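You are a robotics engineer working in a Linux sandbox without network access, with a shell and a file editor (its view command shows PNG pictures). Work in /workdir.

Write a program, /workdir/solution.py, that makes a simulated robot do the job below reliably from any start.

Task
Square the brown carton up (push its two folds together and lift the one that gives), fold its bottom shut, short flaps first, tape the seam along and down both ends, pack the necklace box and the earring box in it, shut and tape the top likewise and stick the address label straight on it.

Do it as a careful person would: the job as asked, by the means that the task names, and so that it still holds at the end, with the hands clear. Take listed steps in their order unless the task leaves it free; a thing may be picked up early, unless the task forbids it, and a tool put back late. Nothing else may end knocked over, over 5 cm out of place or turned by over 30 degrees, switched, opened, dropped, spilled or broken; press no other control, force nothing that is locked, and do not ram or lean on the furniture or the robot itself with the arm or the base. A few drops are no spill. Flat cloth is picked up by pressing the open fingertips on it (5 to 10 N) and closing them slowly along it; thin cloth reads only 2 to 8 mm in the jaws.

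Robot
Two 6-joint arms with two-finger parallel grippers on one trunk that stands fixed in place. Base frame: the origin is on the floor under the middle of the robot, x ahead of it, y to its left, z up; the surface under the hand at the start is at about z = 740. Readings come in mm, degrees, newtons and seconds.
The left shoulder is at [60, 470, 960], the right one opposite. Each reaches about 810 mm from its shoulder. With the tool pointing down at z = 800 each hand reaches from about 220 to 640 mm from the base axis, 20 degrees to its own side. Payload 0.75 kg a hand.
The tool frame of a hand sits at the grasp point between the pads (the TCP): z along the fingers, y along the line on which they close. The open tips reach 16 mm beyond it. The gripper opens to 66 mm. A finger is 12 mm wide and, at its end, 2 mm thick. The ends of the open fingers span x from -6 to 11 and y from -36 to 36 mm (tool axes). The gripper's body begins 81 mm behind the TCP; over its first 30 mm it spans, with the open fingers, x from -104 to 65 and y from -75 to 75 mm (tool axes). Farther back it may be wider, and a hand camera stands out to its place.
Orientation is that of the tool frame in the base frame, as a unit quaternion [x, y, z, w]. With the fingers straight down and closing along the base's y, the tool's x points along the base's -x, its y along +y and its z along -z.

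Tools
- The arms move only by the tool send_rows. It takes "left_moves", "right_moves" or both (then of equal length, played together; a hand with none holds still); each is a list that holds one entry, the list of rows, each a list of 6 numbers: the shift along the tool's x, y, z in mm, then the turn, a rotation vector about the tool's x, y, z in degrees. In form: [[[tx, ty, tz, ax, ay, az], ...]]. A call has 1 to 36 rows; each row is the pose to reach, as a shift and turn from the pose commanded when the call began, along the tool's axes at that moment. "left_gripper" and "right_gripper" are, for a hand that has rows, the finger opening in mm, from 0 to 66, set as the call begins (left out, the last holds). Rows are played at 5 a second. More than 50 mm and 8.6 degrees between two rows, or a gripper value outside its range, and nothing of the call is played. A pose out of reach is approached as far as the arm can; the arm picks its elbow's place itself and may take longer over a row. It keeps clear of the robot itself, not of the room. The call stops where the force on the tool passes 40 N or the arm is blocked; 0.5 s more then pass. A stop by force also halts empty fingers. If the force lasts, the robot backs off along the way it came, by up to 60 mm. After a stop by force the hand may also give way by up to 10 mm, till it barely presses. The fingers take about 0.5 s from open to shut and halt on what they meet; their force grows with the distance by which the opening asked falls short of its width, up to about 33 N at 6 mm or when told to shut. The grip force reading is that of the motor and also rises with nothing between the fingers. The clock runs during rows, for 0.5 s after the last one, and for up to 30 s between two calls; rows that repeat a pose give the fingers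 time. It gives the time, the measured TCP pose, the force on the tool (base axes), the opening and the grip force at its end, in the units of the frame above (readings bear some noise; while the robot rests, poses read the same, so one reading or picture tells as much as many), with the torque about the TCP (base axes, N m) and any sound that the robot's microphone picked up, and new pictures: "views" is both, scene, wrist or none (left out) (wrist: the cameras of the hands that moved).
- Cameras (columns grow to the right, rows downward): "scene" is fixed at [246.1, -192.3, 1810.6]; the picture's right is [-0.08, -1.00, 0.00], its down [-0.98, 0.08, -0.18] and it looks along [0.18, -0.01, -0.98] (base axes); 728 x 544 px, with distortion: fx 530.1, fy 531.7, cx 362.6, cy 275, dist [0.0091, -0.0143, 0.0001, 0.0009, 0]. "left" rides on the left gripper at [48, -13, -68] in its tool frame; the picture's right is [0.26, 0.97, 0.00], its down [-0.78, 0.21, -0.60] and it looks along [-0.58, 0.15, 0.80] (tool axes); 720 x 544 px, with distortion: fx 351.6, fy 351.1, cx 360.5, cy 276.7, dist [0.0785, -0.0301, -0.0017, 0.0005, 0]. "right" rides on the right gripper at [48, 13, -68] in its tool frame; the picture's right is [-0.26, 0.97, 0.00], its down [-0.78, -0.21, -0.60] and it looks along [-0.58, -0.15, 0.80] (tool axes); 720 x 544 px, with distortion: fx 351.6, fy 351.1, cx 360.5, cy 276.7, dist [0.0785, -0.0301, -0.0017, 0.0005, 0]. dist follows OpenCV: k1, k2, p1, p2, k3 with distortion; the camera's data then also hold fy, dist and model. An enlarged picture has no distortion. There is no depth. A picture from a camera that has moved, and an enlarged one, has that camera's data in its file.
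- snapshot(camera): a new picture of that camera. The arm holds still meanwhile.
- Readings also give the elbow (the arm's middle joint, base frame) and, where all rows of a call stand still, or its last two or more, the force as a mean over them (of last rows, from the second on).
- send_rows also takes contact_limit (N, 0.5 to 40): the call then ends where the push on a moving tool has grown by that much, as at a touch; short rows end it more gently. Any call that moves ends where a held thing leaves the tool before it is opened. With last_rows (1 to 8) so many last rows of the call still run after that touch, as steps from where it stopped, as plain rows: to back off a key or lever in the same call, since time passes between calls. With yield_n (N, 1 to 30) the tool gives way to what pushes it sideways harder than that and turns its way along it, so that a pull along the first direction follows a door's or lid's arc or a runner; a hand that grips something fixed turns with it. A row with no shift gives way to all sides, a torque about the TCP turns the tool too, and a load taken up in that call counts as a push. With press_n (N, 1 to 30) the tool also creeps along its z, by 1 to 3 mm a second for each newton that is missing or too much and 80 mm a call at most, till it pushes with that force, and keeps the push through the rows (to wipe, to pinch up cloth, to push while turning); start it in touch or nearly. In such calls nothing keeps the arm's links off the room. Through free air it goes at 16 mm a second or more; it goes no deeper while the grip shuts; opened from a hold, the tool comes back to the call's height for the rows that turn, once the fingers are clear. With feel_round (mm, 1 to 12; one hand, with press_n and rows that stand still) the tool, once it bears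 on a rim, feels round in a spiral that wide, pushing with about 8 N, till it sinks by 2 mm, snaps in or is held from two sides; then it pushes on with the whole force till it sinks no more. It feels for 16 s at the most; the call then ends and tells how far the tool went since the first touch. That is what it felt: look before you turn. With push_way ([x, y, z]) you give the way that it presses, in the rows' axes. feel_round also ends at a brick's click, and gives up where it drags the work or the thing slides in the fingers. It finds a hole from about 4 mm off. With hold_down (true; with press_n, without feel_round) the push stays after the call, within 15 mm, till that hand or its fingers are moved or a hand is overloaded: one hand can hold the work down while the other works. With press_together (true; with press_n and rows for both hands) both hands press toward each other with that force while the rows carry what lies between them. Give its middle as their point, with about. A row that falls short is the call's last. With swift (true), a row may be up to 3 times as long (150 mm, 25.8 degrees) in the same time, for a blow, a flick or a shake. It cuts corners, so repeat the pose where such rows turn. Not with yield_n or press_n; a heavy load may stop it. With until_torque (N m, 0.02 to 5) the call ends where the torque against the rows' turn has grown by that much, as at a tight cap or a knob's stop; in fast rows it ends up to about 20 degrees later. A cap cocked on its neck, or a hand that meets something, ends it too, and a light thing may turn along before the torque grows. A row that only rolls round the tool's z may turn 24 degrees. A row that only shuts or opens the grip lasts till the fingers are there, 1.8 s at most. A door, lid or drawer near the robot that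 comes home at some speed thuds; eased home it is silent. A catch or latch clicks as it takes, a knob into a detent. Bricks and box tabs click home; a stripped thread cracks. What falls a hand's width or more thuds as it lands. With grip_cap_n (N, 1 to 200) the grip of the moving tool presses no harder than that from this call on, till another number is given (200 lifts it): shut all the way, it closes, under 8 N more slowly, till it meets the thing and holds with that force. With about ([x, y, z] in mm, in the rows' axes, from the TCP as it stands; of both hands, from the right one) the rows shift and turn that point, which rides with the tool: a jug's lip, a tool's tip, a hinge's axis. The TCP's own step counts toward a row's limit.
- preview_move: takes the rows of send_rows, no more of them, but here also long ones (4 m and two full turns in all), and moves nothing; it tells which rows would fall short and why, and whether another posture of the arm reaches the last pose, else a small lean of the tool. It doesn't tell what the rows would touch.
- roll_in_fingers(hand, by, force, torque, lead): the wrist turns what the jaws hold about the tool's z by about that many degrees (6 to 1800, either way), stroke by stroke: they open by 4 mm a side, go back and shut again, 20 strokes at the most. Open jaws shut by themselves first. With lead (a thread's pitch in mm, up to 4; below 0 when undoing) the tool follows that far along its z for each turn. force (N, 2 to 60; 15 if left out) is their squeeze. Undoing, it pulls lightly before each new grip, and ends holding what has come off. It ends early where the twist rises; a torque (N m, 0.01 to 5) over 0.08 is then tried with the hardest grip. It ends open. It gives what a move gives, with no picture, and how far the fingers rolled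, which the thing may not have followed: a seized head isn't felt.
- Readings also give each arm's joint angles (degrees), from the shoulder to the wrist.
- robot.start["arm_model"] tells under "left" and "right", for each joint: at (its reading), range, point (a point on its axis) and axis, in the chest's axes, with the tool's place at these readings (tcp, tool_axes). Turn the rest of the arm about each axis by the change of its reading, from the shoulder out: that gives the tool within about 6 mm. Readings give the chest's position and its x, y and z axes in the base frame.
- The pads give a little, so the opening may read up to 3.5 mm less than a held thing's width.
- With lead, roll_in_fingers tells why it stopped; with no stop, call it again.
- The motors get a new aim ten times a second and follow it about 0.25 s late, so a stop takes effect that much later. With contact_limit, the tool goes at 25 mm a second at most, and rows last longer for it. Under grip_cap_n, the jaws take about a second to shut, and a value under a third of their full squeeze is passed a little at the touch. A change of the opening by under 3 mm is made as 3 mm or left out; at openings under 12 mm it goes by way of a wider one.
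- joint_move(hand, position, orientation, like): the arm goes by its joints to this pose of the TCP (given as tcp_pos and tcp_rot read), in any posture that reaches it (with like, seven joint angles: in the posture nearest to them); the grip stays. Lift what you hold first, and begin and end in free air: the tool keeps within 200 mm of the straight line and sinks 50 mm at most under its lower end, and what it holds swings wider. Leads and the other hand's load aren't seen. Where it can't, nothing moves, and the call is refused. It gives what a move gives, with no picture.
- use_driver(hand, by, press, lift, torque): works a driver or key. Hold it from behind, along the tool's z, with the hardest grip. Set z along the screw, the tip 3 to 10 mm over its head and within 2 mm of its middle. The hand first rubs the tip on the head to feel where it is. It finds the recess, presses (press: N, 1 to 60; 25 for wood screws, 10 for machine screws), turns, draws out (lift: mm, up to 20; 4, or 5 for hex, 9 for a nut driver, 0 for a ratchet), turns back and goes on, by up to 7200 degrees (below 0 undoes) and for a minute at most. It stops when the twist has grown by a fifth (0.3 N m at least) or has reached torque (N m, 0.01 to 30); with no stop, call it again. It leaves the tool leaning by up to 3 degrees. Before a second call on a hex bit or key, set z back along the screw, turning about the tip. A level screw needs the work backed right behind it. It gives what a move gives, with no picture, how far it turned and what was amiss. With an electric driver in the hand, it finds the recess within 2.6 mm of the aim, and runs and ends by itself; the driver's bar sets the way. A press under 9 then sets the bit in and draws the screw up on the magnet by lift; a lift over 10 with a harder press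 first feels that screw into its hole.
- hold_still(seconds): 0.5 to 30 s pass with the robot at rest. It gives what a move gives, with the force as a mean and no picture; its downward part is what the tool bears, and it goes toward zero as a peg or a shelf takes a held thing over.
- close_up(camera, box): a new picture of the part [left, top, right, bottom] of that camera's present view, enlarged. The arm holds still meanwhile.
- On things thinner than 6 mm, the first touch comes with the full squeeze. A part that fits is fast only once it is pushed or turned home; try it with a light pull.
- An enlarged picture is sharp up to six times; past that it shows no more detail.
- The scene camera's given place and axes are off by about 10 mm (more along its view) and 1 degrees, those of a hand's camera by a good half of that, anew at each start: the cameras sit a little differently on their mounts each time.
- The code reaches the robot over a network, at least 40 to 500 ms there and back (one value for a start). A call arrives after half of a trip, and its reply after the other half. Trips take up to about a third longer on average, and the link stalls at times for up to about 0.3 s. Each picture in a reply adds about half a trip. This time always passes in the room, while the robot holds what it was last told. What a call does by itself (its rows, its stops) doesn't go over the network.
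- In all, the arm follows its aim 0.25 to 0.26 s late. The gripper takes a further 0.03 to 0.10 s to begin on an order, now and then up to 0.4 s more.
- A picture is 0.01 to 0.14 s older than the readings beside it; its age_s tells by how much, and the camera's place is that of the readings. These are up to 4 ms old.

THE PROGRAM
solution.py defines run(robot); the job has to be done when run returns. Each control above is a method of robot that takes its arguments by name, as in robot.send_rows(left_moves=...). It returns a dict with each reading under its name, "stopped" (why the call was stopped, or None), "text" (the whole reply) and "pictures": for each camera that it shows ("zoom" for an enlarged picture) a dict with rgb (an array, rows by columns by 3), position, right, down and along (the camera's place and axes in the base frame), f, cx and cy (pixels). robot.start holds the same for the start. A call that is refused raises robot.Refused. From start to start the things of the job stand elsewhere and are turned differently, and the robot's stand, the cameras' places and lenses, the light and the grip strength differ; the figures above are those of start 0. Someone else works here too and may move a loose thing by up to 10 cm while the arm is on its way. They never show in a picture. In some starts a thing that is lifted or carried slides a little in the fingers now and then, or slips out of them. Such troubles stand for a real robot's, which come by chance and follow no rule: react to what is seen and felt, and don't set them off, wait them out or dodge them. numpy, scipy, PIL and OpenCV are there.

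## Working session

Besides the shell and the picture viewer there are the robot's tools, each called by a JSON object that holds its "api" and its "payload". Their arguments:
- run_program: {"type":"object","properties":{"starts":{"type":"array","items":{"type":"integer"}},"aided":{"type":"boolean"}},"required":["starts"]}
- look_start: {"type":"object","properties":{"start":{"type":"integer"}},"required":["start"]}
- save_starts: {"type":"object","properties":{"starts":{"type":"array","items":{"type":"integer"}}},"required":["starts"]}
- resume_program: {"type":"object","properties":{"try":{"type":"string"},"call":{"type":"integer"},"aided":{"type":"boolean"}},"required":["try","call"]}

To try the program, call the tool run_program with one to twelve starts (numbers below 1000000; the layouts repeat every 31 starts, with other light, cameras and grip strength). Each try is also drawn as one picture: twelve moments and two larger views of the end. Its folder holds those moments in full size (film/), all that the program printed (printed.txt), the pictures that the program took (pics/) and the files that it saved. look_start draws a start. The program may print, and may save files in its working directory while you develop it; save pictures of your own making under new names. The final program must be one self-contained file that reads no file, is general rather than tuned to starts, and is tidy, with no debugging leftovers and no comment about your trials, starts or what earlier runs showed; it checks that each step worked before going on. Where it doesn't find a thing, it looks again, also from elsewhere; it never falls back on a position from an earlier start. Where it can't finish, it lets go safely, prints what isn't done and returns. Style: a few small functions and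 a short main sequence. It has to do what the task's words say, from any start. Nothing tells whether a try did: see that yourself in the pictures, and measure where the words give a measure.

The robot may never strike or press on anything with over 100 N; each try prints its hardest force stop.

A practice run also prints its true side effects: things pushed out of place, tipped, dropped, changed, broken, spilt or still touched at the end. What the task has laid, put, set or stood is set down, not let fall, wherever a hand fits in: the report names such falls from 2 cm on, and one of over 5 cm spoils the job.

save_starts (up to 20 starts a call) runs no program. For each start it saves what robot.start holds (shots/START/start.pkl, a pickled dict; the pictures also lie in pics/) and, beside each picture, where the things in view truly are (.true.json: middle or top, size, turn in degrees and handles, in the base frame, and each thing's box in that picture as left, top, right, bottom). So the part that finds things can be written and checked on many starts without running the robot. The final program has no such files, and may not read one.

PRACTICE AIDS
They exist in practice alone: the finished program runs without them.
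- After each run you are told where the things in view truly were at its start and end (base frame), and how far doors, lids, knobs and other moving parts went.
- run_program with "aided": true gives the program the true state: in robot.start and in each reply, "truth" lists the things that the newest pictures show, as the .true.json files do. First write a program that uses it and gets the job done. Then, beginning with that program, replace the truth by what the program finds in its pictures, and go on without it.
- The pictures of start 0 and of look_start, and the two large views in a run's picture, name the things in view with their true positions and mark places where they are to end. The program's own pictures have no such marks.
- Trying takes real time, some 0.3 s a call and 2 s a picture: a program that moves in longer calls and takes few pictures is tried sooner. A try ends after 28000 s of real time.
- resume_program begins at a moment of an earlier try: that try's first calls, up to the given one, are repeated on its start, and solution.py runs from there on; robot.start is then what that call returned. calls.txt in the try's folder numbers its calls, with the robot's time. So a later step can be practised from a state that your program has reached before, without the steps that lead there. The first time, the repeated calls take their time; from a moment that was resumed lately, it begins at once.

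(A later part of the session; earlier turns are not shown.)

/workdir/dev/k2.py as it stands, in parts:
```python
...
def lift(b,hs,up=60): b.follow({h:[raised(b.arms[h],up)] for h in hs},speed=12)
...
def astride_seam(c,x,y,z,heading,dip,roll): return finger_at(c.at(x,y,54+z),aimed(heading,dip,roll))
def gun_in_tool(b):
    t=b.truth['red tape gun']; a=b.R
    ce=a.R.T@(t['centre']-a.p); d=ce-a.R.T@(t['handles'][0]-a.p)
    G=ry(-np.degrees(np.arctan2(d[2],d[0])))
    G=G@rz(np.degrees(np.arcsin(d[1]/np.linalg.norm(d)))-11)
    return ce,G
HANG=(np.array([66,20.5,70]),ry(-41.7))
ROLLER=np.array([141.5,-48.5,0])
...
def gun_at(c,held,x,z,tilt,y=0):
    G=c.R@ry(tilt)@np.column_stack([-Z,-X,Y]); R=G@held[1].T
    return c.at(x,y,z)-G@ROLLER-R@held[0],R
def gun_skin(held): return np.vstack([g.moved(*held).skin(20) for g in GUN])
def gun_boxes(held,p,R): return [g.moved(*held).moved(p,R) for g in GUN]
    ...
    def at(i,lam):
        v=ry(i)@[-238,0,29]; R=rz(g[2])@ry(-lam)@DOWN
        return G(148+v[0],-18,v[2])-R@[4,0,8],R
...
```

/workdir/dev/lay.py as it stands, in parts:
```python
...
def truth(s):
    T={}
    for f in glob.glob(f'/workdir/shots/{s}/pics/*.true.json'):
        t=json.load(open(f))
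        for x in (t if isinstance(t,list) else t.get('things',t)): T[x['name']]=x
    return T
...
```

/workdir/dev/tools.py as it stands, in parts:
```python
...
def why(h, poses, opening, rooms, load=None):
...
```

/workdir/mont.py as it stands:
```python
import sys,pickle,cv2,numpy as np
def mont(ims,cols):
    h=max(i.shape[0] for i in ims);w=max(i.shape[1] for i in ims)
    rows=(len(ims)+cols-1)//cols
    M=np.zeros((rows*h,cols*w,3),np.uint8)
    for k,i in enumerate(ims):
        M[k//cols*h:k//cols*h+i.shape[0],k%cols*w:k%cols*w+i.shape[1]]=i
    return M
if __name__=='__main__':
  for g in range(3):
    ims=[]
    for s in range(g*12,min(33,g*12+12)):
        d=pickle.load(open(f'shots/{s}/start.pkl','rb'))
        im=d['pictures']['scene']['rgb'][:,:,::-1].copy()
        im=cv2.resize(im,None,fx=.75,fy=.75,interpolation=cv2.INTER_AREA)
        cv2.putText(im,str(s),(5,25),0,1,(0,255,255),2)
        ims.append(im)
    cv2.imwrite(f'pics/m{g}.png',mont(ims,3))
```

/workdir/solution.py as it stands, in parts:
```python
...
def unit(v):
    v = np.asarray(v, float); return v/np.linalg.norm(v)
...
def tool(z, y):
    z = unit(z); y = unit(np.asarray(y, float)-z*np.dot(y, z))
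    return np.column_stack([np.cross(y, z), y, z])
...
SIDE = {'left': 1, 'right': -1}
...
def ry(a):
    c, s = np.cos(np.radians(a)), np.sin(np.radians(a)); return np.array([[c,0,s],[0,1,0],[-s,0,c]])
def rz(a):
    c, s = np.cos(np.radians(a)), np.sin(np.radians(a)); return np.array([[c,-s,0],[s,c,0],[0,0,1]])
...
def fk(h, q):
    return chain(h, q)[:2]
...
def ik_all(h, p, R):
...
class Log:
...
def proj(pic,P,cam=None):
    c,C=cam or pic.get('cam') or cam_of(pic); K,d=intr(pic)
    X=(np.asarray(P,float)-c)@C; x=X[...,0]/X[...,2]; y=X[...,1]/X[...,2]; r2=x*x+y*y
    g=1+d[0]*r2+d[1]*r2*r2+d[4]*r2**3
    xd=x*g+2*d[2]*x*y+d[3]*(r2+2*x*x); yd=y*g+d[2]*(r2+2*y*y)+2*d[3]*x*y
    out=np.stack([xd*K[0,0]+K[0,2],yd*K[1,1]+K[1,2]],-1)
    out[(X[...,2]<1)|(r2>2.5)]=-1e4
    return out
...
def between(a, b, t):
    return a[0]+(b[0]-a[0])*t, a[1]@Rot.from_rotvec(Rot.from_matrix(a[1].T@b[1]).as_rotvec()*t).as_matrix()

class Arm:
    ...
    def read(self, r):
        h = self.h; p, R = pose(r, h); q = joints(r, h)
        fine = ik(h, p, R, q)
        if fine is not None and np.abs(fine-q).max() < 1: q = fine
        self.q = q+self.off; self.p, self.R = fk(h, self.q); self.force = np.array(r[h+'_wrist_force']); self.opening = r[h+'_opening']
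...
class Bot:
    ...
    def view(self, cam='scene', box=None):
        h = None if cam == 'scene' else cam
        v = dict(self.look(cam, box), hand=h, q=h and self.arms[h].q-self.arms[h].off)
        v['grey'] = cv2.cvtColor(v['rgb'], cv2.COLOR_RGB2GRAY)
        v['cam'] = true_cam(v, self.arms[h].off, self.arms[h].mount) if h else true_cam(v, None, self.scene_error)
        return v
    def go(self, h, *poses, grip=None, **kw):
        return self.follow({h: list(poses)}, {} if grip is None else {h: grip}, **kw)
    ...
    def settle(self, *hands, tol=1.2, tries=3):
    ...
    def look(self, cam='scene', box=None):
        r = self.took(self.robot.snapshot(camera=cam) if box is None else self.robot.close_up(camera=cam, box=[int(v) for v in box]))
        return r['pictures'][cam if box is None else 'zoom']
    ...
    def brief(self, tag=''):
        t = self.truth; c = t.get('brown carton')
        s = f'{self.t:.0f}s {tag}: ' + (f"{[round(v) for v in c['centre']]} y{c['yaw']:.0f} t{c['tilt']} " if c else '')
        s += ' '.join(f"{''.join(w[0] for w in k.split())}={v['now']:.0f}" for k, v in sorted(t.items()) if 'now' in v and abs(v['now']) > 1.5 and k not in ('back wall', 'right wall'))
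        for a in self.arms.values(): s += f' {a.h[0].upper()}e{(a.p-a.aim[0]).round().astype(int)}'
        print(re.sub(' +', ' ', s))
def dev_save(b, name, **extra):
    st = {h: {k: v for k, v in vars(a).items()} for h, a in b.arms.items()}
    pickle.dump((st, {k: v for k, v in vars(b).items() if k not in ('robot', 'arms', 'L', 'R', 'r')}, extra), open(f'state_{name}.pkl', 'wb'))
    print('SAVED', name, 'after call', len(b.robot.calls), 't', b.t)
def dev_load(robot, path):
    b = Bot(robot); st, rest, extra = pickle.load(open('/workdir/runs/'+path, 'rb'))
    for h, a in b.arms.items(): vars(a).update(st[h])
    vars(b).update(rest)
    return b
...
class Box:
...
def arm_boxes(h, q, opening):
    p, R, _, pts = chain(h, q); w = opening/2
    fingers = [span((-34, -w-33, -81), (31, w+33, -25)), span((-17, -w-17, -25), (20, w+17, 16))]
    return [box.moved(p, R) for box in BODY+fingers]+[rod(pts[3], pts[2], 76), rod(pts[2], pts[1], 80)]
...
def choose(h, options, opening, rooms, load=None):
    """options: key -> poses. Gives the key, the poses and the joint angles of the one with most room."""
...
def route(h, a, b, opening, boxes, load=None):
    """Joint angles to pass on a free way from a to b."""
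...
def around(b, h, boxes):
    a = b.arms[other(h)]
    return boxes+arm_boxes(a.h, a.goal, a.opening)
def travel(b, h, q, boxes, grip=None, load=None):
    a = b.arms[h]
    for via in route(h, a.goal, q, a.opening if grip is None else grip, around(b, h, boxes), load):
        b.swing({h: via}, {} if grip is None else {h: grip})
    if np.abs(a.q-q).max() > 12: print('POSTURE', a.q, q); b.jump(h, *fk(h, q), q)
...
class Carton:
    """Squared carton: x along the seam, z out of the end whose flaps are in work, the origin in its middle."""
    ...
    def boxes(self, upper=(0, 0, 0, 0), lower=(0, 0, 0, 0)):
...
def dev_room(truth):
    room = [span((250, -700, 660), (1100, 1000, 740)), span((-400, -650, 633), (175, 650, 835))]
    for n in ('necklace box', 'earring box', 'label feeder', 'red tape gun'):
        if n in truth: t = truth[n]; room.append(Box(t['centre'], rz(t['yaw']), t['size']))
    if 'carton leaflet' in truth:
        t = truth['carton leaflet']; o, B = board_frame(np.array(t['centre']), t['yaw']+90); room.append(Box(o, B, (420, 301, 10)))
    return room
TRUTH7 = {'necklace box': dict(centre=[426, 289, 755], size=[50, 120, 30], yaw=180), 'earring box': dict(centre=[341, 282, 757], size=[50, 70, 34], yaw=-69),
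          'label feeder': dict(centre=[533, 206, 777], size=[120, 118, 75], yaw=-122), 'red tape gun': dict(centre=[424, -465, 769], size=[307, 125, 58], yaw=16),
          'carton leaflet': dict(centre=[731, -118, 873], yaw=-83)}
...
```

{"api": "resume_program", "payload": {"try": "052_start7", "call": 117, "aided": true}}

```text
start 7: the program ran to its end; ended at 395 s after 53 calls; force stops 0; side effects: carton back bottom is still touched; carton front bottom is still touched; tape gun is still touched; picture: runs/054_start7/film.png
truly, at the start (base frame, mm): brown carton middle [415.0, -60.0, 742.0], turned -89.0 degrees; necklace box middle [366.0, 119.0, 755.0], turned -120.0 degrees; brown carton inside top [371.0, -61.0, 818.0], turned -89.0 degrees; earring box middle [341.0, 282.0, 757.0], turned -69.0 degrees; address label middle [501.0, 226.0, 815.0], turned -122.0 degrees; label feeder middle [533.0, 206.0, 777.0], turned -122.0 degrees; brown carton left bottom flap middle [330.0, -32.0, 748.0], turned to 0.0 degrees (shut 90.0, open 0.0); brown carton front bottom flap middle [327.0, -62.0, 742.0], turned to 0.0 degrees (shut 90.0, open 0.0); brown carton left wall middle [415.0, -30.0, 748.0], turned to 2.0 degrees (shut 90.0, open 0.0); brown carton back bottom flap middle [330.0, -212.0, 751.0], turned to 0.0 degrees (shut 90.0, open 0.0); brown carton back wall middle [419.0, -210.0, 751.0], turned to 178.0 degrees (shut 90.0, open 0.0); brown carton left top flap middle [500.0, -28.0, 748.0], turned to 0.0 degrees (shut 90.0, open 0.0); brown carton front top flap middle [504.0, -58.0, 742.0], turned to 0.0 degrees (shut 90.0, open 0.0); brown carton back top flap middle [508.0, -208.0, 751.0], turned to 0.0 degrees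 (shut 90.0, open 0.0); duster middle [336.0, 502.0, 760.0], its own corners [[322.0, 521.0, 741.0], [285.0, 430.0, 746.0], [390.0, 440.0, 741.0], [392.0, 612.0, 741.0]], 18% lying open
truly, at the end (base frame, mm): brown carton middle [355.0, -72.0, 866.0], turned -39.0 degrees; necklace box middle [426.0, 289.0, 755.0], turned 180.0 degrees; earring box middle [341.0, 282.0, 757.0], turned -69.0 degrees; address label middle [501.0, 226.0, 815.0], turned -122.0 degrees; brown carton right bottom flap middle [460.0, -57.0, 912.0], turned to 91.7 degrees (shut 90.0, open 0.0); brown carton back bottom flap middle [432.0, 13.0, 917.0], turned to 89.6 degrees (shut 90.0, open 0.0); brown carton front bottom flap middle [379.0, -43.0, 917.0], turned to 90.3 degrees (shut 90.0, open 0.0); brown carton right wall middle [488.0, -82.0, 866.0], turned to 87.6 degrees (shut 90.0, open 0.0); brown carton back wall middle [457.0, 43.0, 866.0], turned to 92.4 degrees (shut 90.0, open 0.0); brown carton left bottom flap middle [351.0, 28.0, 913.0], turned to 90.0 degrees (shut 90.0, open 0.0); red tape gun middle [482.0, -446.0, 977.0], turned -133.0 degrees; brown carton right top flap middle [488.0, -82.0, 782.0], turned to 0.0 degrees (shut 90.0, open 0.0); brown carton left wall middle [323.0, 53.0, 866.0], turned to 87.6 degrees (shut 90.0, open 0.0); brown carton front top flap middle [356.0, -71.0, 778.0], turned to 3.2 degrees (shut 90.0, open 0.0); label feeder middle [533.0, 206.0, 777.0], turned -122.0 degrees; carton leaflet middle [731.0, -118.0, 873.0], turned -83.0 degrees
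truly, parts that move: brown carton left bottom flap turns from 90 (shut) to 0 (open) degrees: 0 at the start, 0 to 157.9 on the way, 90 at the end; brown carton front bottom flap turns from 90 (shut) to 0 (open) degrees: 0 at the start, 0 to 90.3 on the way, 90.3 at the end; brown carton left wall turns from 90 (shut) to 0 (open) degrees: 2 at the start, 2 to 89 on the way, 87.6 at the end; brown carton back bottom flap turns from 90 (shut) to 0 (open) degrees: 0 at the start, 0 to 89.6 on the way, 89.6 at the end; brown carton back wall turns from 90 (shut) to 0 (open) degrees: 178 at the start, 91 to 178 on the way, 92.4 at the end; brown carton left top flap turns from 90 (shut) to 0 (open) degrees: 0 at the start, 0 to 0 on the way, 0 at the end; brown carton front top flap turns from 90 (shut) to 0 (open) degrees: 0 at the start, -0.3 to 3.2 on the way, 3.2 at the end; brown carton back top flap turns from 90 (shut) to 0 (open) degrees: 0 at the start, 0 to 2.6 on the way, 1.6 at the end
278s start: [363, -85, 866] y-40 t90 Le[ 2 -2 4] Re[-2 1 -4]
   choose left [  0  55 -90] score -1 [ 64.   5. 107. -22.  38. 128.] [ 58.  30.  80.  -8.  51. 112.]
   choose right [-40  60  90] score -3 [28. 40. 49. 29. 82. 16.] [42. 44. 52.  9. 78. 31.]
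299s 122: [361, -84, 866] y-40 t90 lbf=114 lw=88 rbf=118 Le[ 0 -4 6] Re[0 0 5]
308s short: [360, -82, 866] y-40 t90 lbf=60 lw=88 rbf=61 Le[ 2 -2 1] Re[-2 2 -1]
   choose right [20 10 -1] score 6 [42. 51. 22.  1. 97. -8.] [42. 47. 48.  2. 75. -9.]
STOP 316.2 stopped in row 1 (right hand): the held thing left the tool; the comma []
322s off: [360, -89, 866] y-40 t90 lbf=59 lw=89 rbf=92 Le[ 0 -2 0] Re[ 1 -1 0]
   choose right [-20  10   1] score 5 [62. 52. 20. -2. 98. 11.] [62. 47. 47. -2. 75. 12.]
335s off: [352, -80, 866] y-38 t90 lbf=88 rbf=92 Le[ 0 -2 -1] Re[-1 1 0]
SAVED crimped after call 28 t 335.1
   choose right [-20  35 -90] score 12 [ 74.   1. 122. -75.  35.   9.] [ 67.  20. 100. -52.  31. -16.]
   choose left [  0  35 -90] score 14 [ 27.  41.  59.  54.  93. -15.] [ 38.  40.  66.  46.  79. -11.]
354s 92: [352, -72, 866] y-40 t90 bbf=84 btf=2 fbf=87 lbf=90 rbf=92 Le[9 1 7] Re[0 0 6]
SAVED long after call 35 t 356.6
357s long: [352, -72, 866] y-40 t90 bbf=42 btf=2 fbf=87 lbf=90 rbf=92 Le[ 2 -1 0] Re[1 1 6]
[401.3 -13.2 865.5]
   choose left [ 50 -35  60   0] score -7 [ 48.  42.  41.  14.  71. -29.] [ 50.  42.  54.  15.  57. -31.]
367s hold: [352, -72, 866] y-40 t90 bbf=89 fbf=90 lbf=90 rbf=92 Le[ 0 -4 8] Re[2 2 4]
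367s : L[438 -45 937] e[-0.3 -3.8 8.3] F[ 8 -8 15] o65.5 R[341 -8 933] e[1.5 1.9 3.8] F[-3 -3 2]
370s held: [352, -72, 866] y-40 t90 bbf=89 fbf=90 rbf=92 Le[ 0 -4 8] Re[-1 0 -9]
395s gun: [355, -72, 866] y-39 t90 bbf=90 btf=2 fbf=90 ftf=3 lbf=90 lw=88 rbf=92 Le[ 2 -3 8] Re[ 0 0 -6]
(array([68.6, 20.6, 67.9]), array([[ 0.8,  0. , -0.6],
       [-0. ,  1. ,  0. ],
       [ 0.6,  0. ,  0.8]])) {'name': 'red tape gun', 'centre': [482.0, -446.0, 977.0], 'size': [307.0, 125.0, 58.0], 'yaw': -133.0, 'tilt': 92, 'foot_top_z': [822.0, 1133.0], 'handles': [[489.0, -460.0, 1071.0]]}
SAVED gun after call 53 t 394.8
```

```bash
cd /workdir
cat >> dev/k2.py <<'E'
def roller_now(b,c):
    t=b.truth['red tape gun']; ce,G=gun_in_tool(b); a=b.R
    return c.R.T@(a.p+a.R@(ce+G@ROLLER)-c.c)
def zoom_at(b,P,half=55):
    v=b.view(); u=proj(v,np.array([P],float))[0]; b.look('scene',[u[0]-half*4/3,u[1]-half,u[0]+half*4/3,u[1]+half])
E
cat > dev/e25.py <<'E'
c=Carton((403,-13,865.5),rz(-39))
def run(robot):
    robot=Log(robot); b=dev_load(robot,'054_start7/state_gun.pkl')
    room=dev_room({k:v for k,v in TRUTH7.items() if 'gun' not in k})+c.boxes([90]*4)
    held=gun_in_tool(b); known=set(b.truth)
    def rep(t):
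        b.look(); b.brief(t); print('     roller',roller_now(b,c),'F',b.R.force.round(),[v for k,v in b.truth.items() if 'tape' in k and 'gun' not in k])
    G=lambda *a:gun_at(c,held,*a)
    q=min(ik_all('right',*G(-150,5,0)),key=lambda q:abs(q[3])); travel(b,'right',q,room,load=gun_skin(held)); b.settle('right'); rep('pre')
    b.go('right',G(-122,5,0),speed=5); rep('near')
    b.go('right',G(-112,5,0),speed=3); rep('press')
    b.go('right',G(-112,30,0),G(-112,54,0),speed=5); rep('up')
    b.go('right',G(-109,61,0),G(-100,61,0),G(-45,61,0),speed=5); rep('top'); zoom_at(b,c.at(-70,0,50)); b.look('left'); b.look('right')
    dev_save(b,'tape1')
E
./mk k1 k2 e25; cat > /tmp/t2.py <<'E'
exec(open('/workdir/solution.py').read())
st,rest,_=pickle.load(open('runs/054_start7/state_gun.pkl','rb'))
room=dev_room({k:v for k,v in TRUTH7.items() if 'gun' not in k})+c.boxes([90]*4)+arm_boxes('left',st['left']['goal'],66)
q=min(ik_all('right',*gun_at(c,HANG,-150,5,0)),key=lambda q:abs(q[3]))
w=route('right',st['right']['goal'],q,22,room,gun_skin(HANG)); print(st['right']['goal'],w)
a=st['right']['goal']
for v in w:
    print([round(np.degrees(np.arccos(-(fk('right',g)[1]@HANG[1])[2,0]))) for g in np.linspace(a,v,6)]); a=v
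E
python3 /tmp/t2.py
```

```text
[ -8.2 -14.5 115.6  32.3  35.9 -43.2] [array([ 40.6,  -9.2,  96.3,   3.1,  57. , -15.4]), array([88.4,  2.1, 81.2, -3.3, 60.9, 35.8]), array([ 76.7,  20.2,  66. , -24.6,  51.1,  33.8])]
[2, 1, 5, 8, 11, 14]
[14, 12, 13, 16, 19, 24]/tmp/t2.py:8: RuntimeWarning: invalid value encountered in arccos
  print([round(np.degrees(np.arccos(-(fk('right',g)[1]@HANG[1])[2,0]))) for g in np.linspace(a,v,6)]); a=v
Traceback (most recent call last):
  File "/tmp/t2.py", line 8, in <module>
    print([round(np.degrees(np.arccos(-(fk('right',g)[1]@HANG[1])[2,0]))) for g in np.linspace(a,v,6)]); a=v
           ~~~~~^^^^^^^^^^^^^^^^^^^^^^^^^^^^^^^^^^^^^^^^^^^^^^^^^^^^^^^^^
ValueError: cannot convert float NaN to integer
```

```bash
cd /workdir; python3 - <<'E'
s=open('/workdir/dev/e25.py').read()
s=s.replace("q=min(ik_all('right',*G(-150,5,0)),key=lambda q:abs(q[3])); travel(b,'right',q,room,load=gun_skin(held));","b.go('right',*[G(*a) for a in VIA],speed=20,turn=3);")
s="VIA=[(150,90,0,-250),(-30,90,0,-140),(-150,80,0,-40),(-160,5,0,0)]\n"+s
open('/workdir/dev/e25.py','w').write(s)
E
./mk k1 k2 e25; cat > /tmp/t2.py <<'E'
exec(open('/workdir/solution.py').read()); exec(open('/workdir/dev/tools.py').read().split('def why')[1].join(['def why','']))
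st,rest,_=pickle.load(open('runs/054_start7/state_gun.pkl','rb'))
room=dev_room({k:v for k,v in TRUTH7.items() if 'gun' not in k})+c.boxes([90]*4)+arm_boxes('left',st['left']['goal'],66)
P=[st['right']['aim']]+[gun_at(c,HANG,*a) for a in VIA+[(-122,5,0),(-112,54,0),(-45,66,0)]]
why('right',[between(u,v,t) for u,v in zip(P,P[1:]) for t in (.5,1)],22,room,gun_skin(HANG))
E
python3 /tmp/t2.py
```

```text
   [ 408. -379. 1136.] [  2. -26. 114.  30.  52. -42.] gap 147.0 box 0 of 27
   [ 335. -291. 1193.] [ 19. -30. 105.  26.  64. -35.] gap 146.0 box 15 of 27
   [ 300. -191. 1193.] [ 48. -25. 102.   3.  55.  -3.] gap 92.0 box 15 of 27
   [ 265.  -92. 1193.] [ 67. -13.  91. -15.  55.  19.] gap 43.0 box 15 of 27
   [ 249.  -15. 1188.] [ 74.  -0.  79. -20.  57.  27.] gap 20.0 box 16 of 27
   [ 234.   61. 1183.] [ 79.  15.  60. -23.  63.  31.] gap 35.0 box 12 of 27
   [ 243.   80. 1145.] [ 78.  18.  63. -24.  57.  33.] gap 35.0 box 12 of 27
   [ 252.   99. 1108.] [ 78.  21.  64. -25.  52.  35.] gap 23.0 box 25 of 27
   [ 266.   87. 1108.] [ 76.  19.  67. -24.  50.  33.] gap 20.0 box 25 of 27
   [ 281.   75. 1108.] [ 73.  18.  70. -22.  49.  31.] gap 2.0 box 12 of 27
   [ 285.   72. 1132.] [ 73.  18.  65. -20.  53.  28.] gap -1.0 box 12 of 27
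   [ 289.   69. 1157.] [ 72.  18.  60. -19.  57.  25.] gap 4.0 box 10 of 27
   [ 315.   48. 1163.] [ 68.  16.  62. -15.  56.  20.] gap -5.0 box 25 of 27
   [ 341.   26. 1169.] [ 64.  14.  63. -12.  56.  15.] gap -7.0 box 25 of 27
```

```bash
cd /workdir; sed -i 's/G(-45,61,0)/G(-70,61,0)/' dev/e25.py; ./mk k1 k2 e25
```

```text
(no output)
```

{"api": "resume_program", "payload": {"try": "054_start7", "call": 170, "aided": true}}

```text
start 7: the program ran to its end; ended at 421 s after 18 calls; force stops 0; side effects: carton back bottom is still touched; carton front bottom is still touched; tape gun is still touched; picture: runs/055_start7/film.png
truly, at the start (base frame, mm): brown carton middle [415.0, -60.0, 742.0], turned -89.0 degrees; necklace box middle [366.0, 119.0, 755.0], turned -120.0 degrees; brown carton inside top [371.0, -61.0, 818.0], turned -89.0 degrees; earring box middle [341.0, 282.0, 757.0], turned -69.0 degrees; address label middle [501.0, 226.0, 815.0], turned -122.0 degrees; label feeder middle [533.0, 206.0, 777.0], turned -122.0 degrees; brown carton left bottom flap middle [330.0, -32.0, 748.0], turned to 0.0 degrees (shut 90.0, open 0.0); brown carton front bottom flap middle [327.0, -62.0, 742.0], turned to 0.0 degrees (shut 90.0, open 0.0); brown carton left wall middle [415.0, -30.0, 748.0], turned to 2.0 degrees (shut 90.0, open 0.0); brown carton back bottom flap middle [330.0, -212.0, 751.0], turned to 0.0 degrees (shut 90.0, open 0.0); brown carton back wall middle [419.0, -210.0, 751.0], turned to 178.0 degrees (shut 90.0, open 0.0); brown carton left top flap middle [500.0, -28.0, 748.0], turned to 0.0 degrees (shut 90.0, open 0.0); brown carton front top flap middle [504.0, -58.0, 742.0], turned to 0.0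 degrees (shut 90.0, open 0.0); brown carton back top flap middle [508.0, -208.0, 751.0], turned to 0.0 degrees (shut 90.0, open 0.0); duster middle [336.0, 502.0, 760.0], its own corners [[322.0, 521.0, 741.0], [285.0, 430.0, 746.0], [390.0, 440.0, 741.0], [392.0, 612.0, 741.0]], 18% lying open
truly, at the end (base frame, mm): brown carton middle [354.0, -72.0, 866.0], turned -39.0 degrees; necklace box middle [426.0, 289.0, 755.0], turned 180.0 degrees; address label middle [501.0, 226.0, 815.0], turned -122.0 degrees; brown carton right bottom flap middle [460.0, -57.0, 912.0], turned to 91.7 degrees (shut 90.0, open 0.0); brown carton back bottom flap middle [432.0, 13.0, 917.0], turned to 89.6 degrees (shut 90.0, open 0.0); brown carton front bottom flap middle [379.0, -43.0, 917.0], turned to 90.3 degrees (shut 90.0, open 0.0); brown carton right wall middle [488.0, -82.0, 866.0], turned to 87.6 degrees (shut 90.0, open 0.0); brown carton back wall middle [456.0, 43.0, 866.0], turned to 92.4 degrees (shut 90.0, open 0.0); brown carton left bottom flap middle [351.0, 27.0, 913.0], turned to 90.0 degrees (shut 90.0, open 0.0); red tape gun middle [294.0, 74.0, 1071.0], turned 142.0 degrees; brown carton right top flap middle [488.0, -82.0, 782.0], turned to 0.0 degrees (shut 90.0, open 0.0); brown carton left wall middle [323.0, 53.0, 866.0], turned to 87.6 degrees (shut 90.0, open 0.0); brown carton back top flap middle [456.0, 42.0, 778.0], turned to 1.4 degrees (shut 90.0, open 0.0); brown carton front top flap middle [356.0, -71.0, 778.0], turned to 3.3 degrees (shut 90.0, open 0.0); label feeder middle [533.0, 206.0, 777.0], turned -122.0 degrees; carton leaflet middle [731.0, -118.0, 873.0], turned -83.0 degrees
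truly, parts that move: brown carton left bottom flap turns from 90 (shut) to 0 (open) degrees: 0 at the start, 0 to 157.9 on the way, 90 at the end; brown carton front bottom flap turns from 90 (shut) to 0 (open) degrees: 0 at the start, 0 to 90.3 on the way, 90.3 at the end; brown carton left wall turns from 90 (shut) to 0 (open) degrees: 2 at the start, 2 to 87.6 on the way, 87.6 at the end; brown carton back bottom flap turns from 90 (shut) to 0 (open) degrees: 0 at the start, 0 to 89.6 on the way, 89.6 at the end; brown carton back wall turns from 90 (shut) to 0 (open) degrees: 178 at the start, 91 to 178 on the way, 92.4 at the end; brown carton left top flap turns from 90 (shut) to 0 (open) degrees: 0 at the start, 0 to 0 on the way, 0 at the end; brown carton front top flap turns from 90 (shut) to 0 (open) degrees: 0 at the start, -0.3 to 3.3 on the way, 3.3 at the end; brown carton back top flap turns from 90 (shut) to 0 (open) degrees: 0 at the start, 0 to 2.6 on the way, 1.4 at the end
408s pre: [355, -72, 866] y-39 t90 bbf=90 fbf=90 ftf=3 lbf=90 lw=88 rbf=92 Le[ 2 -3 8] Re[-1 1 -3]
     roller [-159.2    2.2   -2.6] F [  1.   4. -11.] []
410s near: [355, -72, 866] y-39 t90 bbf=90 fbf=90 ftf=3 lbf=90 lw=88 rbf=92 Le[ 2 -3 8] Re[ 0 0 -3]
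     roller [-118.6   -0.9   -2.2] F [ 6. 21.  2.] []
412s press: [355, -72, 866] y-39 t90 bbf=90 fbf=90 ftf=3 lbf=90 lw=88 rbf=92 Le[ 2 -3 8] Re[-4 2 -2]
     roller [-119.9   -1.    -2.6] F [ 5. 22.  1.] []
416s up: [354, -72, 866] y-39 t90 bbf=90 fbf=90 ftf=3 lbf=90 lw=88 rbf=92 Le[ 2 -3 8] Re[-3 1 2]
     roller [-117.3   -0.4   51.8] F [ -8. -16. -16.] []
  EXTRA 418.8 send_rows {'heard': 'rip'}
419s top: [354, -72, 866] y-39 t90 bbf=90 fbf=90 ftf=3 lbf=90 lw=88 rbf=92 Le[ 2 -3 8] Re[-10 5 3]
     roller [-113.1   -2.2   58.3] F [ 3. 22.  6.] []
  EXTRA None close_up {'4.95 times; it has an f, cx and cy of its own': ''}
SAVED tape1 after call 18 t 418.8
```

```bash
cd /workdir; ./show 055 -3: 2 0.85
```

```text
3 pictures
```

View /workdir/pics/a.png

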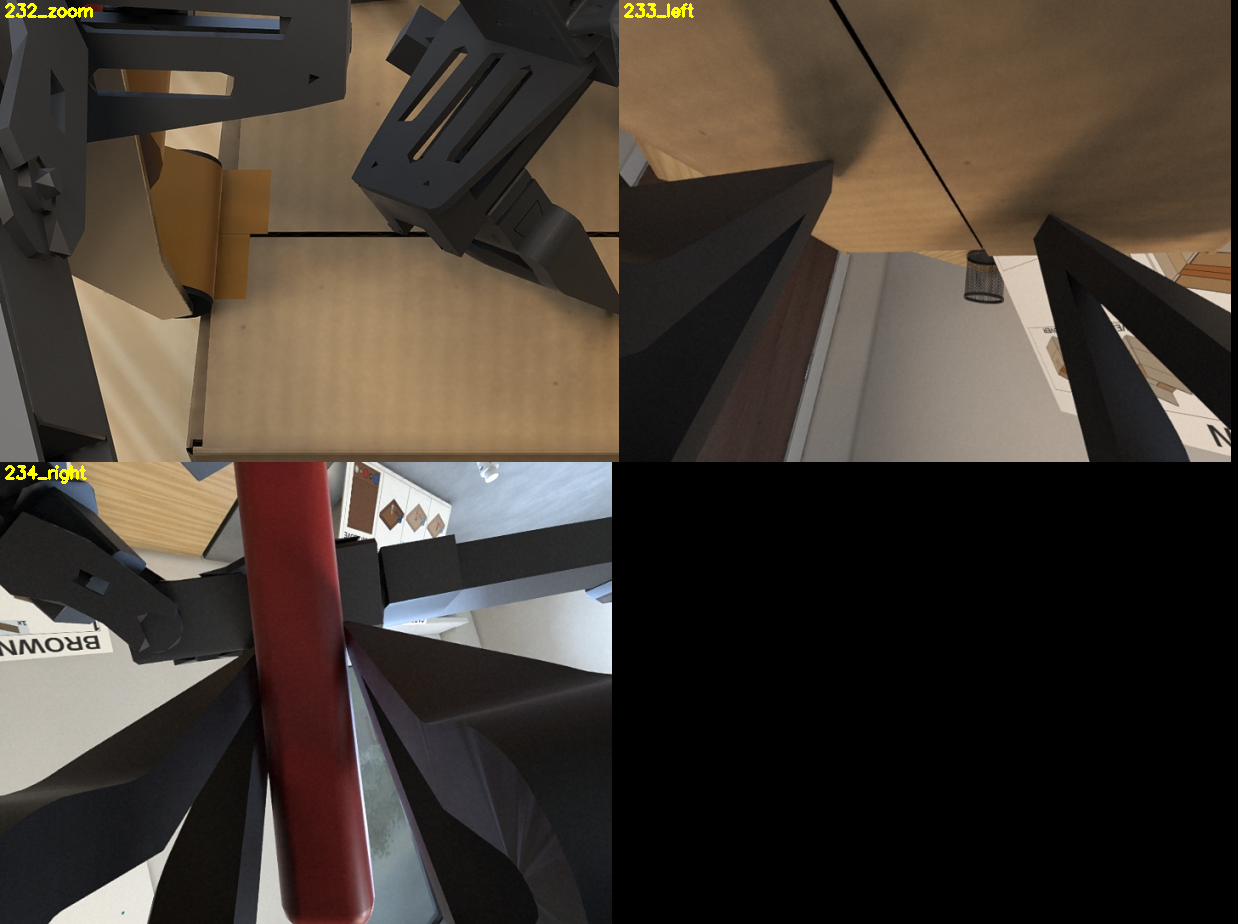

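```bash
cd /workdir
cat >> dev/k2.py <<'E'
def side_plan(c,room,x=-30):
    yaw=np.degrees(np.arctan2(c.R[1,0],c.R[0,0]))
    slab=[Box(c.at(0,-50,250),c.R,(700,170,390))]
    opts={(hd,dip,roll):[astride_seam(c,x,58,z,yaw+hd,dip,roll) for z in (30,0)] for hd in (-60,-75,-90) for dip in (35,45,55) for roll in (0,180,90,-90)}
    return choose('left',opts,0,room+slab+c.boxes([90,90,90,90]))
E
cat > dev/e26.py <<'E'
c=Carton((403,-13,865.5),rz(-39))
def run(robot):
    robot=Log(robot); b=dev_load(robot,'055_start7/state_tape1.pkl')
    room=dev_room({k:v for k,v in TRUTH7.items() if 'gun' not in k})
    held=(np.array([68.6,20.6,67.9]),ry(-40)); 
    def rep(t):
        b.look(); b.brief(t); print('     roller',roller_now(b,c),'F',b.R.force.round())
    G=lambda *a:gun_at(c,held,*a)
    b.go('right',G(-105,66,0),G(-105,76,0),G(-85,76,0),G(-75,62,0),speed=5); rep('top'); held0=held
    b.go('right',G(-55,62,0),speed=5); rep('-55')
    lift(b,['left'],50); rep('letgo')
    k,p,q=side_plan(c,room,20); travel(b,'left',q[0],room+c.boxes([90]*4)+gun_boxes(held,*b.R.aim),0); b.go('left',p[1],(p[1][0]-8*Z,p[1][1]),speed=6); rep('side')
    b.go('right',G(20,62,10),speed=6); rep(20); b.go('right',G(90,62,25),speed=6); rep(90); zoom_at(b,c.at(0,0,50),80)
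    dev_save(b,'tape2')
    b.go('right',G(105,63,35),G(114,58,42),G(114,45,48),speed=4,turn=3); rep('corner')
    b.go('right',G(112,20,52),speed=4); rep('20'); b.go('right',G(112,-2,52),speed=4); rep('-2'); zoom_at(b,c.at(60,0,50),80)
    dev_save(b,'tape3')
E
./mk k1 k2 e26; cat > /tmp/t2.py <<'E'
exec(open('/workdir/solution.py').read()); exec(open('/workdir/dev/tools.py').read().split('def why')[1].join(['def why','']))
st,rest,_=pickle.load(open('runs/055_start7/state_tape1.pkl','rb'))
room=dev_room({k:v for k,v in TRUTH7.items() if 'gun' not in k})
k,p,q=side_plan(c,room,20)
room=room+c.boxes([90]*4)+arm_boxes('left',q[-1],0)
P=[gun_at(c,HANG,*a) for a in [(-55,66,0),(20,66,10),(90,66,25),(120,45,48),(120,-2,52)]]
why('right',P,22,room,gun_skin(HANG))
E
python3 /tmp/t2.py
```

```text
   choose left [-75  45 -90] score 15 [34. 46. 48. 45. 80.  4.] [34. 47. 52. 46. 76.  1.]
   [ 333.   33. 1169.] [ 65.  15.  62. -13.  56.  17.] gap 1.0 box 10 of 27
   [ 424.  -41. 1170.] [46. 12. 66. 13. 54. -3.] gap -1.0 box 10 of 27
   [ 526. -123. 1158.] [ 25.  22.  57.  39.  66. -19.] gap -0.0 box 10 of 27
   [ 614. -194. 1090.] [ 10.  43.  40.  61.  79. -20.] gap -2.0 box 7 of 27
   [ 623. -202. 1032.] [  9.  46.  46.  66.  77. -27.] gap -1.0 box 6 of 27
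```

{"api": "resume_program", "payload": {"try": "055_start7", "call": 188, "aided": true}}

```text
start 7: the program ran to its end; ended at 463 s after 24 calls; force stops 0; side effects: carton back bottom is still touched; tape gun is still touched; tape gun does not stay where it was left; picture: runs/056_start7/film.png
truly, at the start (base frame, mm): brown carton middle [415.0, -60.0, 742.0], turned -89.0 degrees; necklace box middle [366.0, 119.0, 755.0], turned -120.0 degrees; brown carton inside top [371.0, -61.0, 818.0], turned -89.0 degrees; earring box middle [341.0, 282.0, 757.0], turned -69.0 degrees; address label middle [501.0, 226.0, 815.0], turned -122.0 degrees; label feeder middle [533.0, 206.0, 777.0], turned -122.0 degrees; brown carton left bottom flap middle [330.0, -32.0, 748.0], turned to 0.0 degrees (shut 90.0, open 0.0); brown carton front bottom flap middle [327.0, -62.0, 742.0], turned to 0.0 degrees (shut 90.0, open 0.0); brown carton left wall middle [415.0, -30.0, 748.0], turned to 2.0 degrees (shut 90.0, open 0.0); brown carton back bottom flap middle [330.0, -212.0, 751.0], turned to 0.0 degrees (shut 90.0, open 0.0); brown carton back wall middle [419.0, -210.0, 751.0], turned to 178.0 degrees (shut 90.0, open 0.0); brown carton left top flap middle [500.0, -28.0, 748.0], turned to 0.0 degrees (shut 90.0, open 0.0); brown carton front top flap middle [504.0, -58.0, 742.0], turned to 0.0 degrees (shut 90.0, open 0.0); brown carton back top flap middle [508.0, -208.0, 751.0], turned to 0.0 degrees (shut 90.0, open 0.0); duster middle [336.0, 502.0, 760.0], its own corners [[322.0, 521.0, 741.0], [285.0, 430.0, 746.0], [390.0, 440.0, 741.0], [392.0, 612.0, 741.0]], 18% lying open
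truly, at the end (base frame, mm): brown carton middle [354.0, -72.0, 866.0], turned -39.0 degrees; necklace box middle [426.0, 289.0, 755.0], turned 180.0 degrees; brown carton inside top [402.0, -13.0, 911.0], turned -39.0 degrees; earring box middle [341.0, 282.0, 757.0], turned -69.0 degrees; address label middle [501.0, 226.0, 815.0], turned -122.0 degrees; brown carton back bottom flap middle [432.0, 13.0, 917.0], turned to 90.3 degrees (shut 90.0, open 0.0); brown carton back wall middle [456.0, 43.0, 866.0], turned to 92.5 degrees (shut 90.0, open 0.0); brown carton right bottom flap middle [459.0, -57.0, 912.0], turned to 91.7 degrees (shut 90.0, open 0.0); brown carton front bottom flap middle [378.0, -43.0, 917.0], turned to 90.2 degrees (shut 90.0, open 0.0); brown carton left bottom flap middle [351.0, 27.0, 913.0], turned to 90.0 degrees (shut 90.0, open 0.0); red tape gun middle [556.0, -137.0, 982.0], turned 143.0 degrees; brown carton right wall middle [488.0, -83.0, 866.0], turned to 87.5 degrees (shut 90.0, open 0.0); brown carton left wall middle [322.0, 53.0, 866.0], turned to 87.5 degrees (shut 90.0, open 0.0); brown carton right top flap middle [487.0, -83.0, 782.0], turned to 0.0 degrees (shut 90.0, open 0.0); brown carton left top flap middle [323.0, 52.0, 782.0], turned to 1.2 degrees (shut 90.0, open 0.0); brown carton front top flap middle [355.0, -71.0, 778.0], turned to 3.2 degrees (shut 90.0, open 0.0)
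truly, parts that move: brown carton left bottom flap turns from 90 (shut) to 0 (open) degrees: 0 at the start, 0 to 90 on the way, 90 at the end; brown carton front bottom flap turns from 90 (shut) to 0 (open) degrees: 0 at the start, 0 to 90.3 on the way, 90.2 at the end; brown carton left wall turns from 90 (shut) to 0 (open) degrees: 2 at the start, 2 to 87.6 on the way, 87.5 at the end; brown carton back bottom flap turns from 90 (shut) to 0 (open) degrees: 0 at the start, 0 to 90.3 on the way, 90.3 at the end; brown carton back wall turns from 90 (shut) to 0 (open) degrees: 178 at the start, 92.4 to 178 on the way, 92.5 at the end; brown carton left top flap turns from 90 (shut) to 0 (open) degrees: 0 at the start, 0 to 1.2 on the way, 1.2 at the end; brown carton front top flap turns from 90 (shut) to 0 (open) degrees: 0 at the start, 0 to 3.4 on the way, 3.2 at the end; brown carton back top flap turns from 90 (shut) to 0 (open) degrees: 0 at the start, 0 to 1.3 on the way, 1.2 at the end
  EXTRA 425.2 send_rows {'heard': 'rip'}
425s top: [354, -72, 866] y-39 t90 bbf=90 fbf=90 ftf=3 lbf=90 lw=88 rbf=92 Le[ 2 -3 8] Re[-2 0 9]
     roller [-75.2   0.1  65.8] F [ 6. 18.  9.]
  EXTRA 427.3 send_rows {'heard': 'rip'}
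427s -55: [354, -72, 866] y-39 t90 bbf=90 fbf=90 ftf=3 lbf=90 lw=88 rbf=92 Le[ 1 -3 8] Re[-1 -1 9]
     roller [-52.5  -0.3  66.5] F [ 7. 18.  9.]
429s letgo: [354, -72, 866] y-39 t90 bbf=90 fbf=90 ftf=3 lbf=90 lw=88 rbf=92 Le[-3 -1 -9] Re[-1 -1 9]
     roller [-54.5  -0.2  65.8] F [ 7. 16.  8.]
   choose left [-75  45 -90] score 15 [34. 46. 48. 45. 80.  4.] [34. 47. 52. 46. 76.  1.]
437s side: [354, -72, 866] y-39 t90 bbf=90 fbf=90 ftf=3 lbf=90 lw=88 rbf=92 Le[ 0 -3 6] Re[-1 -2 8]
     roller [-53.9  -1.   65.8] F [ 3. 11.  2.]
  EXTRA 442.1 send_rows {'heard': 'rip, rip, rip'}
442s 20: [354, -72, 866] y-39 t90 bbf=90 fbf=90 ftf=3 lbf=90 lw=88 Le[ 0 -3 6] Re[-2 -1 8]
     roller [24.3  1.  66.3] F [-13. -10. -10.]
  EXTRA 447.8 send_rows {'heard': 'rip, rip, rip, rip'}
448s 90: [354, -72, 866] y-39 t90 bbf=90 fbf=90 ftf=3 lbf=90 lw=88 rbf=92 Le[ 0 -3 6] Re[-1 0 9]
     roller [94.6  2.9 65.4] F [-7. -2. -4.]
  EXTRA None close_up {'3.40 times; it has an f, cx and cy of its own': ''}
SAVED tape2 after call 16 t 447.8
456s corner: [354, -72, 866] y-39 t90 bbf=90 fbf=90 ftf=3 lbf=90 lw=88 rbf=92 Le[ 0 -3 6] Re[ 0 -2 5]
     roller [124.1  -0.8  37.5] F [-8.  0. -3.]
459s 20: [354, -72, 866] y-39 t90 bbf=90 fbf=90 ftf=3 lbf=90 lw=88 rbf=92 Le[ 0 -3 6] Re[ 1 -3 1]
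     roller [123.3  -1.9   7. ] F [2. 1. 0.]
462s -2: [354, -72, 866] y-39 t90 bbf=90 fbf=90 ftf=3 lbf=90 lw=88 rbf=92 Le[ 0 -3 6] Re[ 1 -3 2]
     roller [123.3  -1.4 -14. ] F [3. 0. 1.]
  EXTRA None close_up {'3.40 times; it has an f, cx and cy of its own': ''}
SAVED tape3 after call 24 t 461.8
```

```bash
cd /workdir; ./show 056 -9,-1 2 0.85; ls runs/056_start7/pics | tail -12; python3 - <<'E'
import cv2,glob
from mont import mont
fs=sorted(glob.glob('runs/056_start7/pics/*zoom.png'))+sorted(glob.glob('runs/056_start7/film/*.png'))[-2:]
cv2.imwrite('pics/a.png',mont([cv2.resize(cv2.imread(f),(640,480),interpolation=cv2.INTER_AREA) for f in fs[:3]],3))
E
```

```text
2 pictures
253_zoom.json
253_zoom.png
255_scene.json
255_scene.png
257_scene.json
257_scene.png
259_scene.json
259_scene.png
260_scene.json
260_scene.png
261_zoom.json
261_zoom.png
```

View /workdir/pics/a.png

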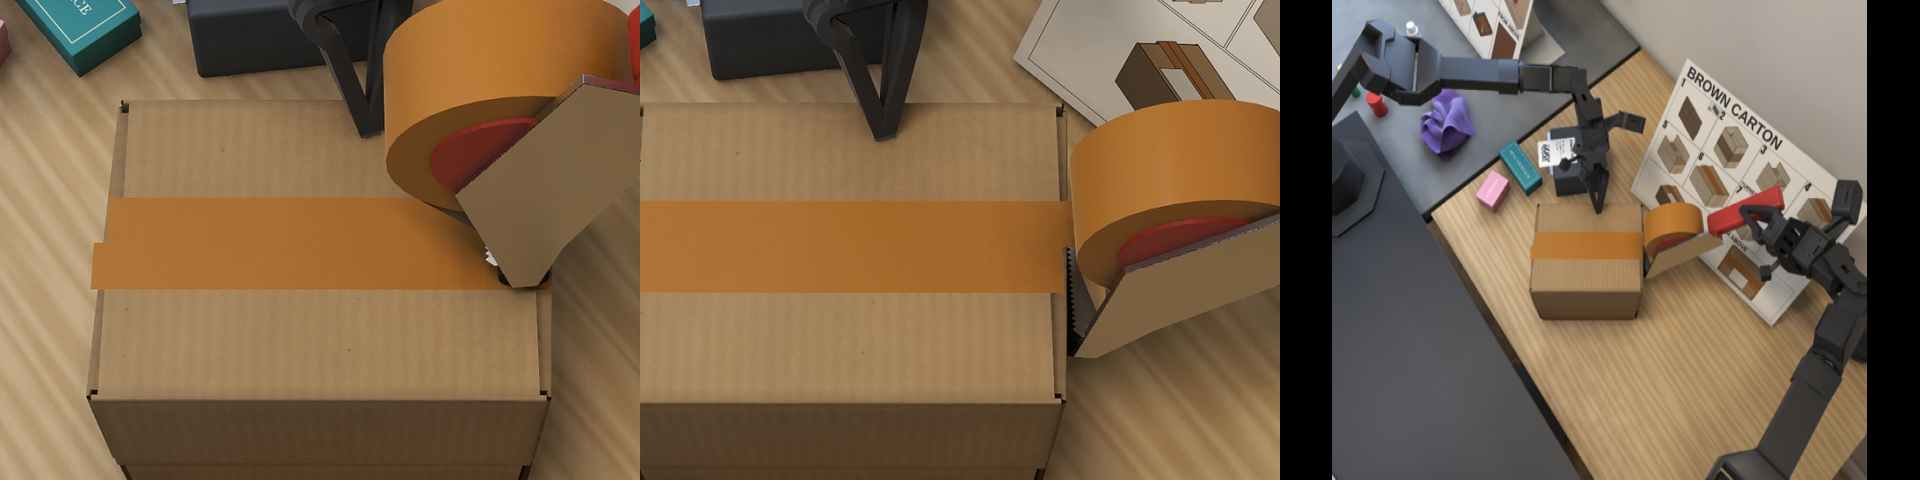

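```bash
cd /workdir
cat >> dev/k2.py <<'E'
def eye_at(b,h,P,frm,room,load=None):
    a=b.arms[h]; d=unit(np.subtract(P,frm)); opts={}
    for roll in range(0,360,30):
        cam=np.array([-.58,.15*SIDE[h],.8]); A=tool(cam,Y); R=tool(d,[.3,.5,.2])@rz(roll)@A.T
        opts[roll]=[(np.asarray(frm,float)-R@[48,-13*SIDE[h],-68],R)]
    k,p,q=choose(h,opts,a.opening,around(b,h,room)); travel(b,h,q[0],room); return b.view(h)
E
cat > dev/e27.py <<'E'
c=Carton((403,-13,865.5),rz(-39))
def run(robot):
    robot=Log(robot); b=dev_load(robot,'056_start7/state_tape3.pkl')
    room=dev_room({k:v for k,v in TRUTH7.items() if 'gun' not in k})+c.boxes([90]*4)
    held=(np.array([68.6,20.6,67.9]),ry(-40)); 
    def rep(t):
        b.look(); t_=b.truth['red tape gun']; d=c.R.T@np.subtract(t_['handles'][0],t_['centre'])
        print(t,'roller',roller_now(b,c),'tilt',round(np.degrees(np.arctan2(d[0],d[2]))-11),'e',b.R.p-b.R.aim[0],b.truth['brown carton']['centre'])
    G=lambda *a:gun_at(c,held,*a)
    b.go('right',G(125,45,60),G(125,45,68),speed=8); rep('off')
    b.go('right',G(100,50,68),speed=4); rep('press')
    b.go('right',G(100,30,68),speed=4); rep(30); b.go('right',G(100,5,68),speed=4); rep(5)
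    b.go('right',G(140,5,60),G(170,60,30),G(150,70,0,-200),speed=10); rep('away')
    lift(b,['left'],60)
    eye_at(b,'left',c.at(-108,0,20),c.at(-230,110,150),room)
    eye_at(b,'left',c.at(108,0,20),c.at(190,150,130),room)
    dev_save(b,'tape4')
E
./mk k1 k2 e27; cat > /tmp/t2.py <<'E'
exec(open('/workdir/solution.py').read()); exec(open('/workdir/dev/tools.py').read().split('def why')[1].join(['def why','']))
st,rest,_=pickle.load(open('runs/056_start7/state_tape3.pkl','rb'))
room=dev_room({k:v for k,v in TRUTH7.items() if 'gun' not in k})+c.boxes([90]*4)
P=[gun_at(c,HANG,*a) for a in [(125,45,68),(100,5,68),(140,5,60),(170,60,30),(150,70,0,-200)]]
why('right',P,22,room,gun_skin(HANG))
for P,frm in ((c.at(-108,0,20),c.at(-230,110,150)),(c.at(108,0,20),c.at(190,150,130))):
    d=unit(P-frm); opts={}; h='left'
    for roll in range(0,360,30):
        cam=np.array([-.58,.15*SIDE[h],.8]); A=tool(cam,Y); R=tool(d,[.3,.5,.2])@rz(roll)@A.T
        opts[roll]=[(np.asarray(frm,float)-R@[48,-13*SIDE[h],-68],R)]
    choose(h,opts,0,room)
E
python3 /tmp/t2.py
```

```text
no ik at first
   choose left 30 score 30 [ 49.   3. 107.   9.  58. -51.] [ 49.   3. 107.   9.  58. -51.]Traceback (most recent call last):
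  File "/tmp/t2.py", line 11, in <module>
    choose(h,opts,0,room)
    ~~~~~~^^^^^^^^^^^^^^^
  File "<string>", line 427, in choose
RuntimeError: the left hand has no way
```

```bash
cd /workdir; cat > /tmp/t2.py <<'E'
exec(open('/workdir/solution.py').read()); exec(open('/workdir/dev/tools.py').read().split('def why')[1].join(['def why','']))
room=dev_room({k:v for k,v in TRUTH7.items() if 'gun' not in k})+c.boxes([90]*4)
P=[gun_at(c,HANG,*a) for a in [(120,20,52),(120,45,56),(100,50,60),(100,50,66),(100,5,66),(135,5,52),(150,60,30),(150,70,0,-200)]]
why('right',P,22,room,gun_skin(HANG))
for P,frm in ((c.at(108,0,20),c.at(170,170,90)),(c.at(108,0,20),c.at(160,200,130)),(c.at(108,0,20),c.at(170,230,90))):
    d=unit(P-frm); opts={}; h='left'
    for roll in range(0,360,30):
        cam=np.array([-.58,.15*SIDE[h],.8]); A=tool(cam,Y); R=tool(d,[.3,.5,.2])@rz(roll)@A.T
        opts[roll]=[(np.asarray(frm,float)-R@[48,-13*SIDE[h],-68],R)]
    try: choose(h,opts,0,room)
    except Exception as e: print(e)
E
python3 /tmp/t2.py
```

```text
   [ 623. -202. 1054.] [  9.  46.  42.  65.  79. -23.] gap -1.0 box 6 of 18
   [ 632. -209. 1066.] [  8.  51.  31.  67.  83. -16.] gap -1.0 box 10 of 18
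   [ 624. -203. 1058.] [  8.  49.  38.  70.  82. -18.] gap -0.0 box 10 of 18
   [ 635. -212. 1038.] [  7.  55.  34.  74.  84. -15.] gap -1.0 box 10 of 18
   [ 635. -212.  993.] [  7.  56.  41.  75.  82. -23.] gap -2.0 box 6 of 18
   [ 635. -211. 1039.] [  8.  50.  38.  65.  80. -23.] gap -0.0 box 6 of 18
   [ 588. -173. 1145.] [ 16.  34.  40.  46.  76. -20.] gap 18.0 box 6 of 18
   [ 367. -252. 1173.] [ 26. -23. 104.  23.  56. -31.] gap 94.0 box 15 of 18
the left hand has no way
the left hand has no way
the left hand has no way
```

```bash
cd /workdir; python3 - <<'E'
s=open('/workdir/dev/e27.py').read()
s=s.replace("G(125,45,60),G(125,45,68)","G(120,20,52),G(118,42,56),G(108,46,62)").replace("G(100,50,68)","G(98,50,66)").replace("G(100,30,68)","G(98,30,66)").replace("G(100,5,68)","G(98,5,66)")
s=s.replace("G(140,5,60),G(170,60,30)","G(135,5,52),G(150,60,30)").replace("    eye_at(b,'left',c.at(108,0,20),c.at(190,150,130),room)\n","    zoom_at(b,c.at(0,0,50),90)\n")
open('/workdir/dev/e27.py','w').write(s)
E
./mk k1 k2 e27
```

```text
(no output)
```

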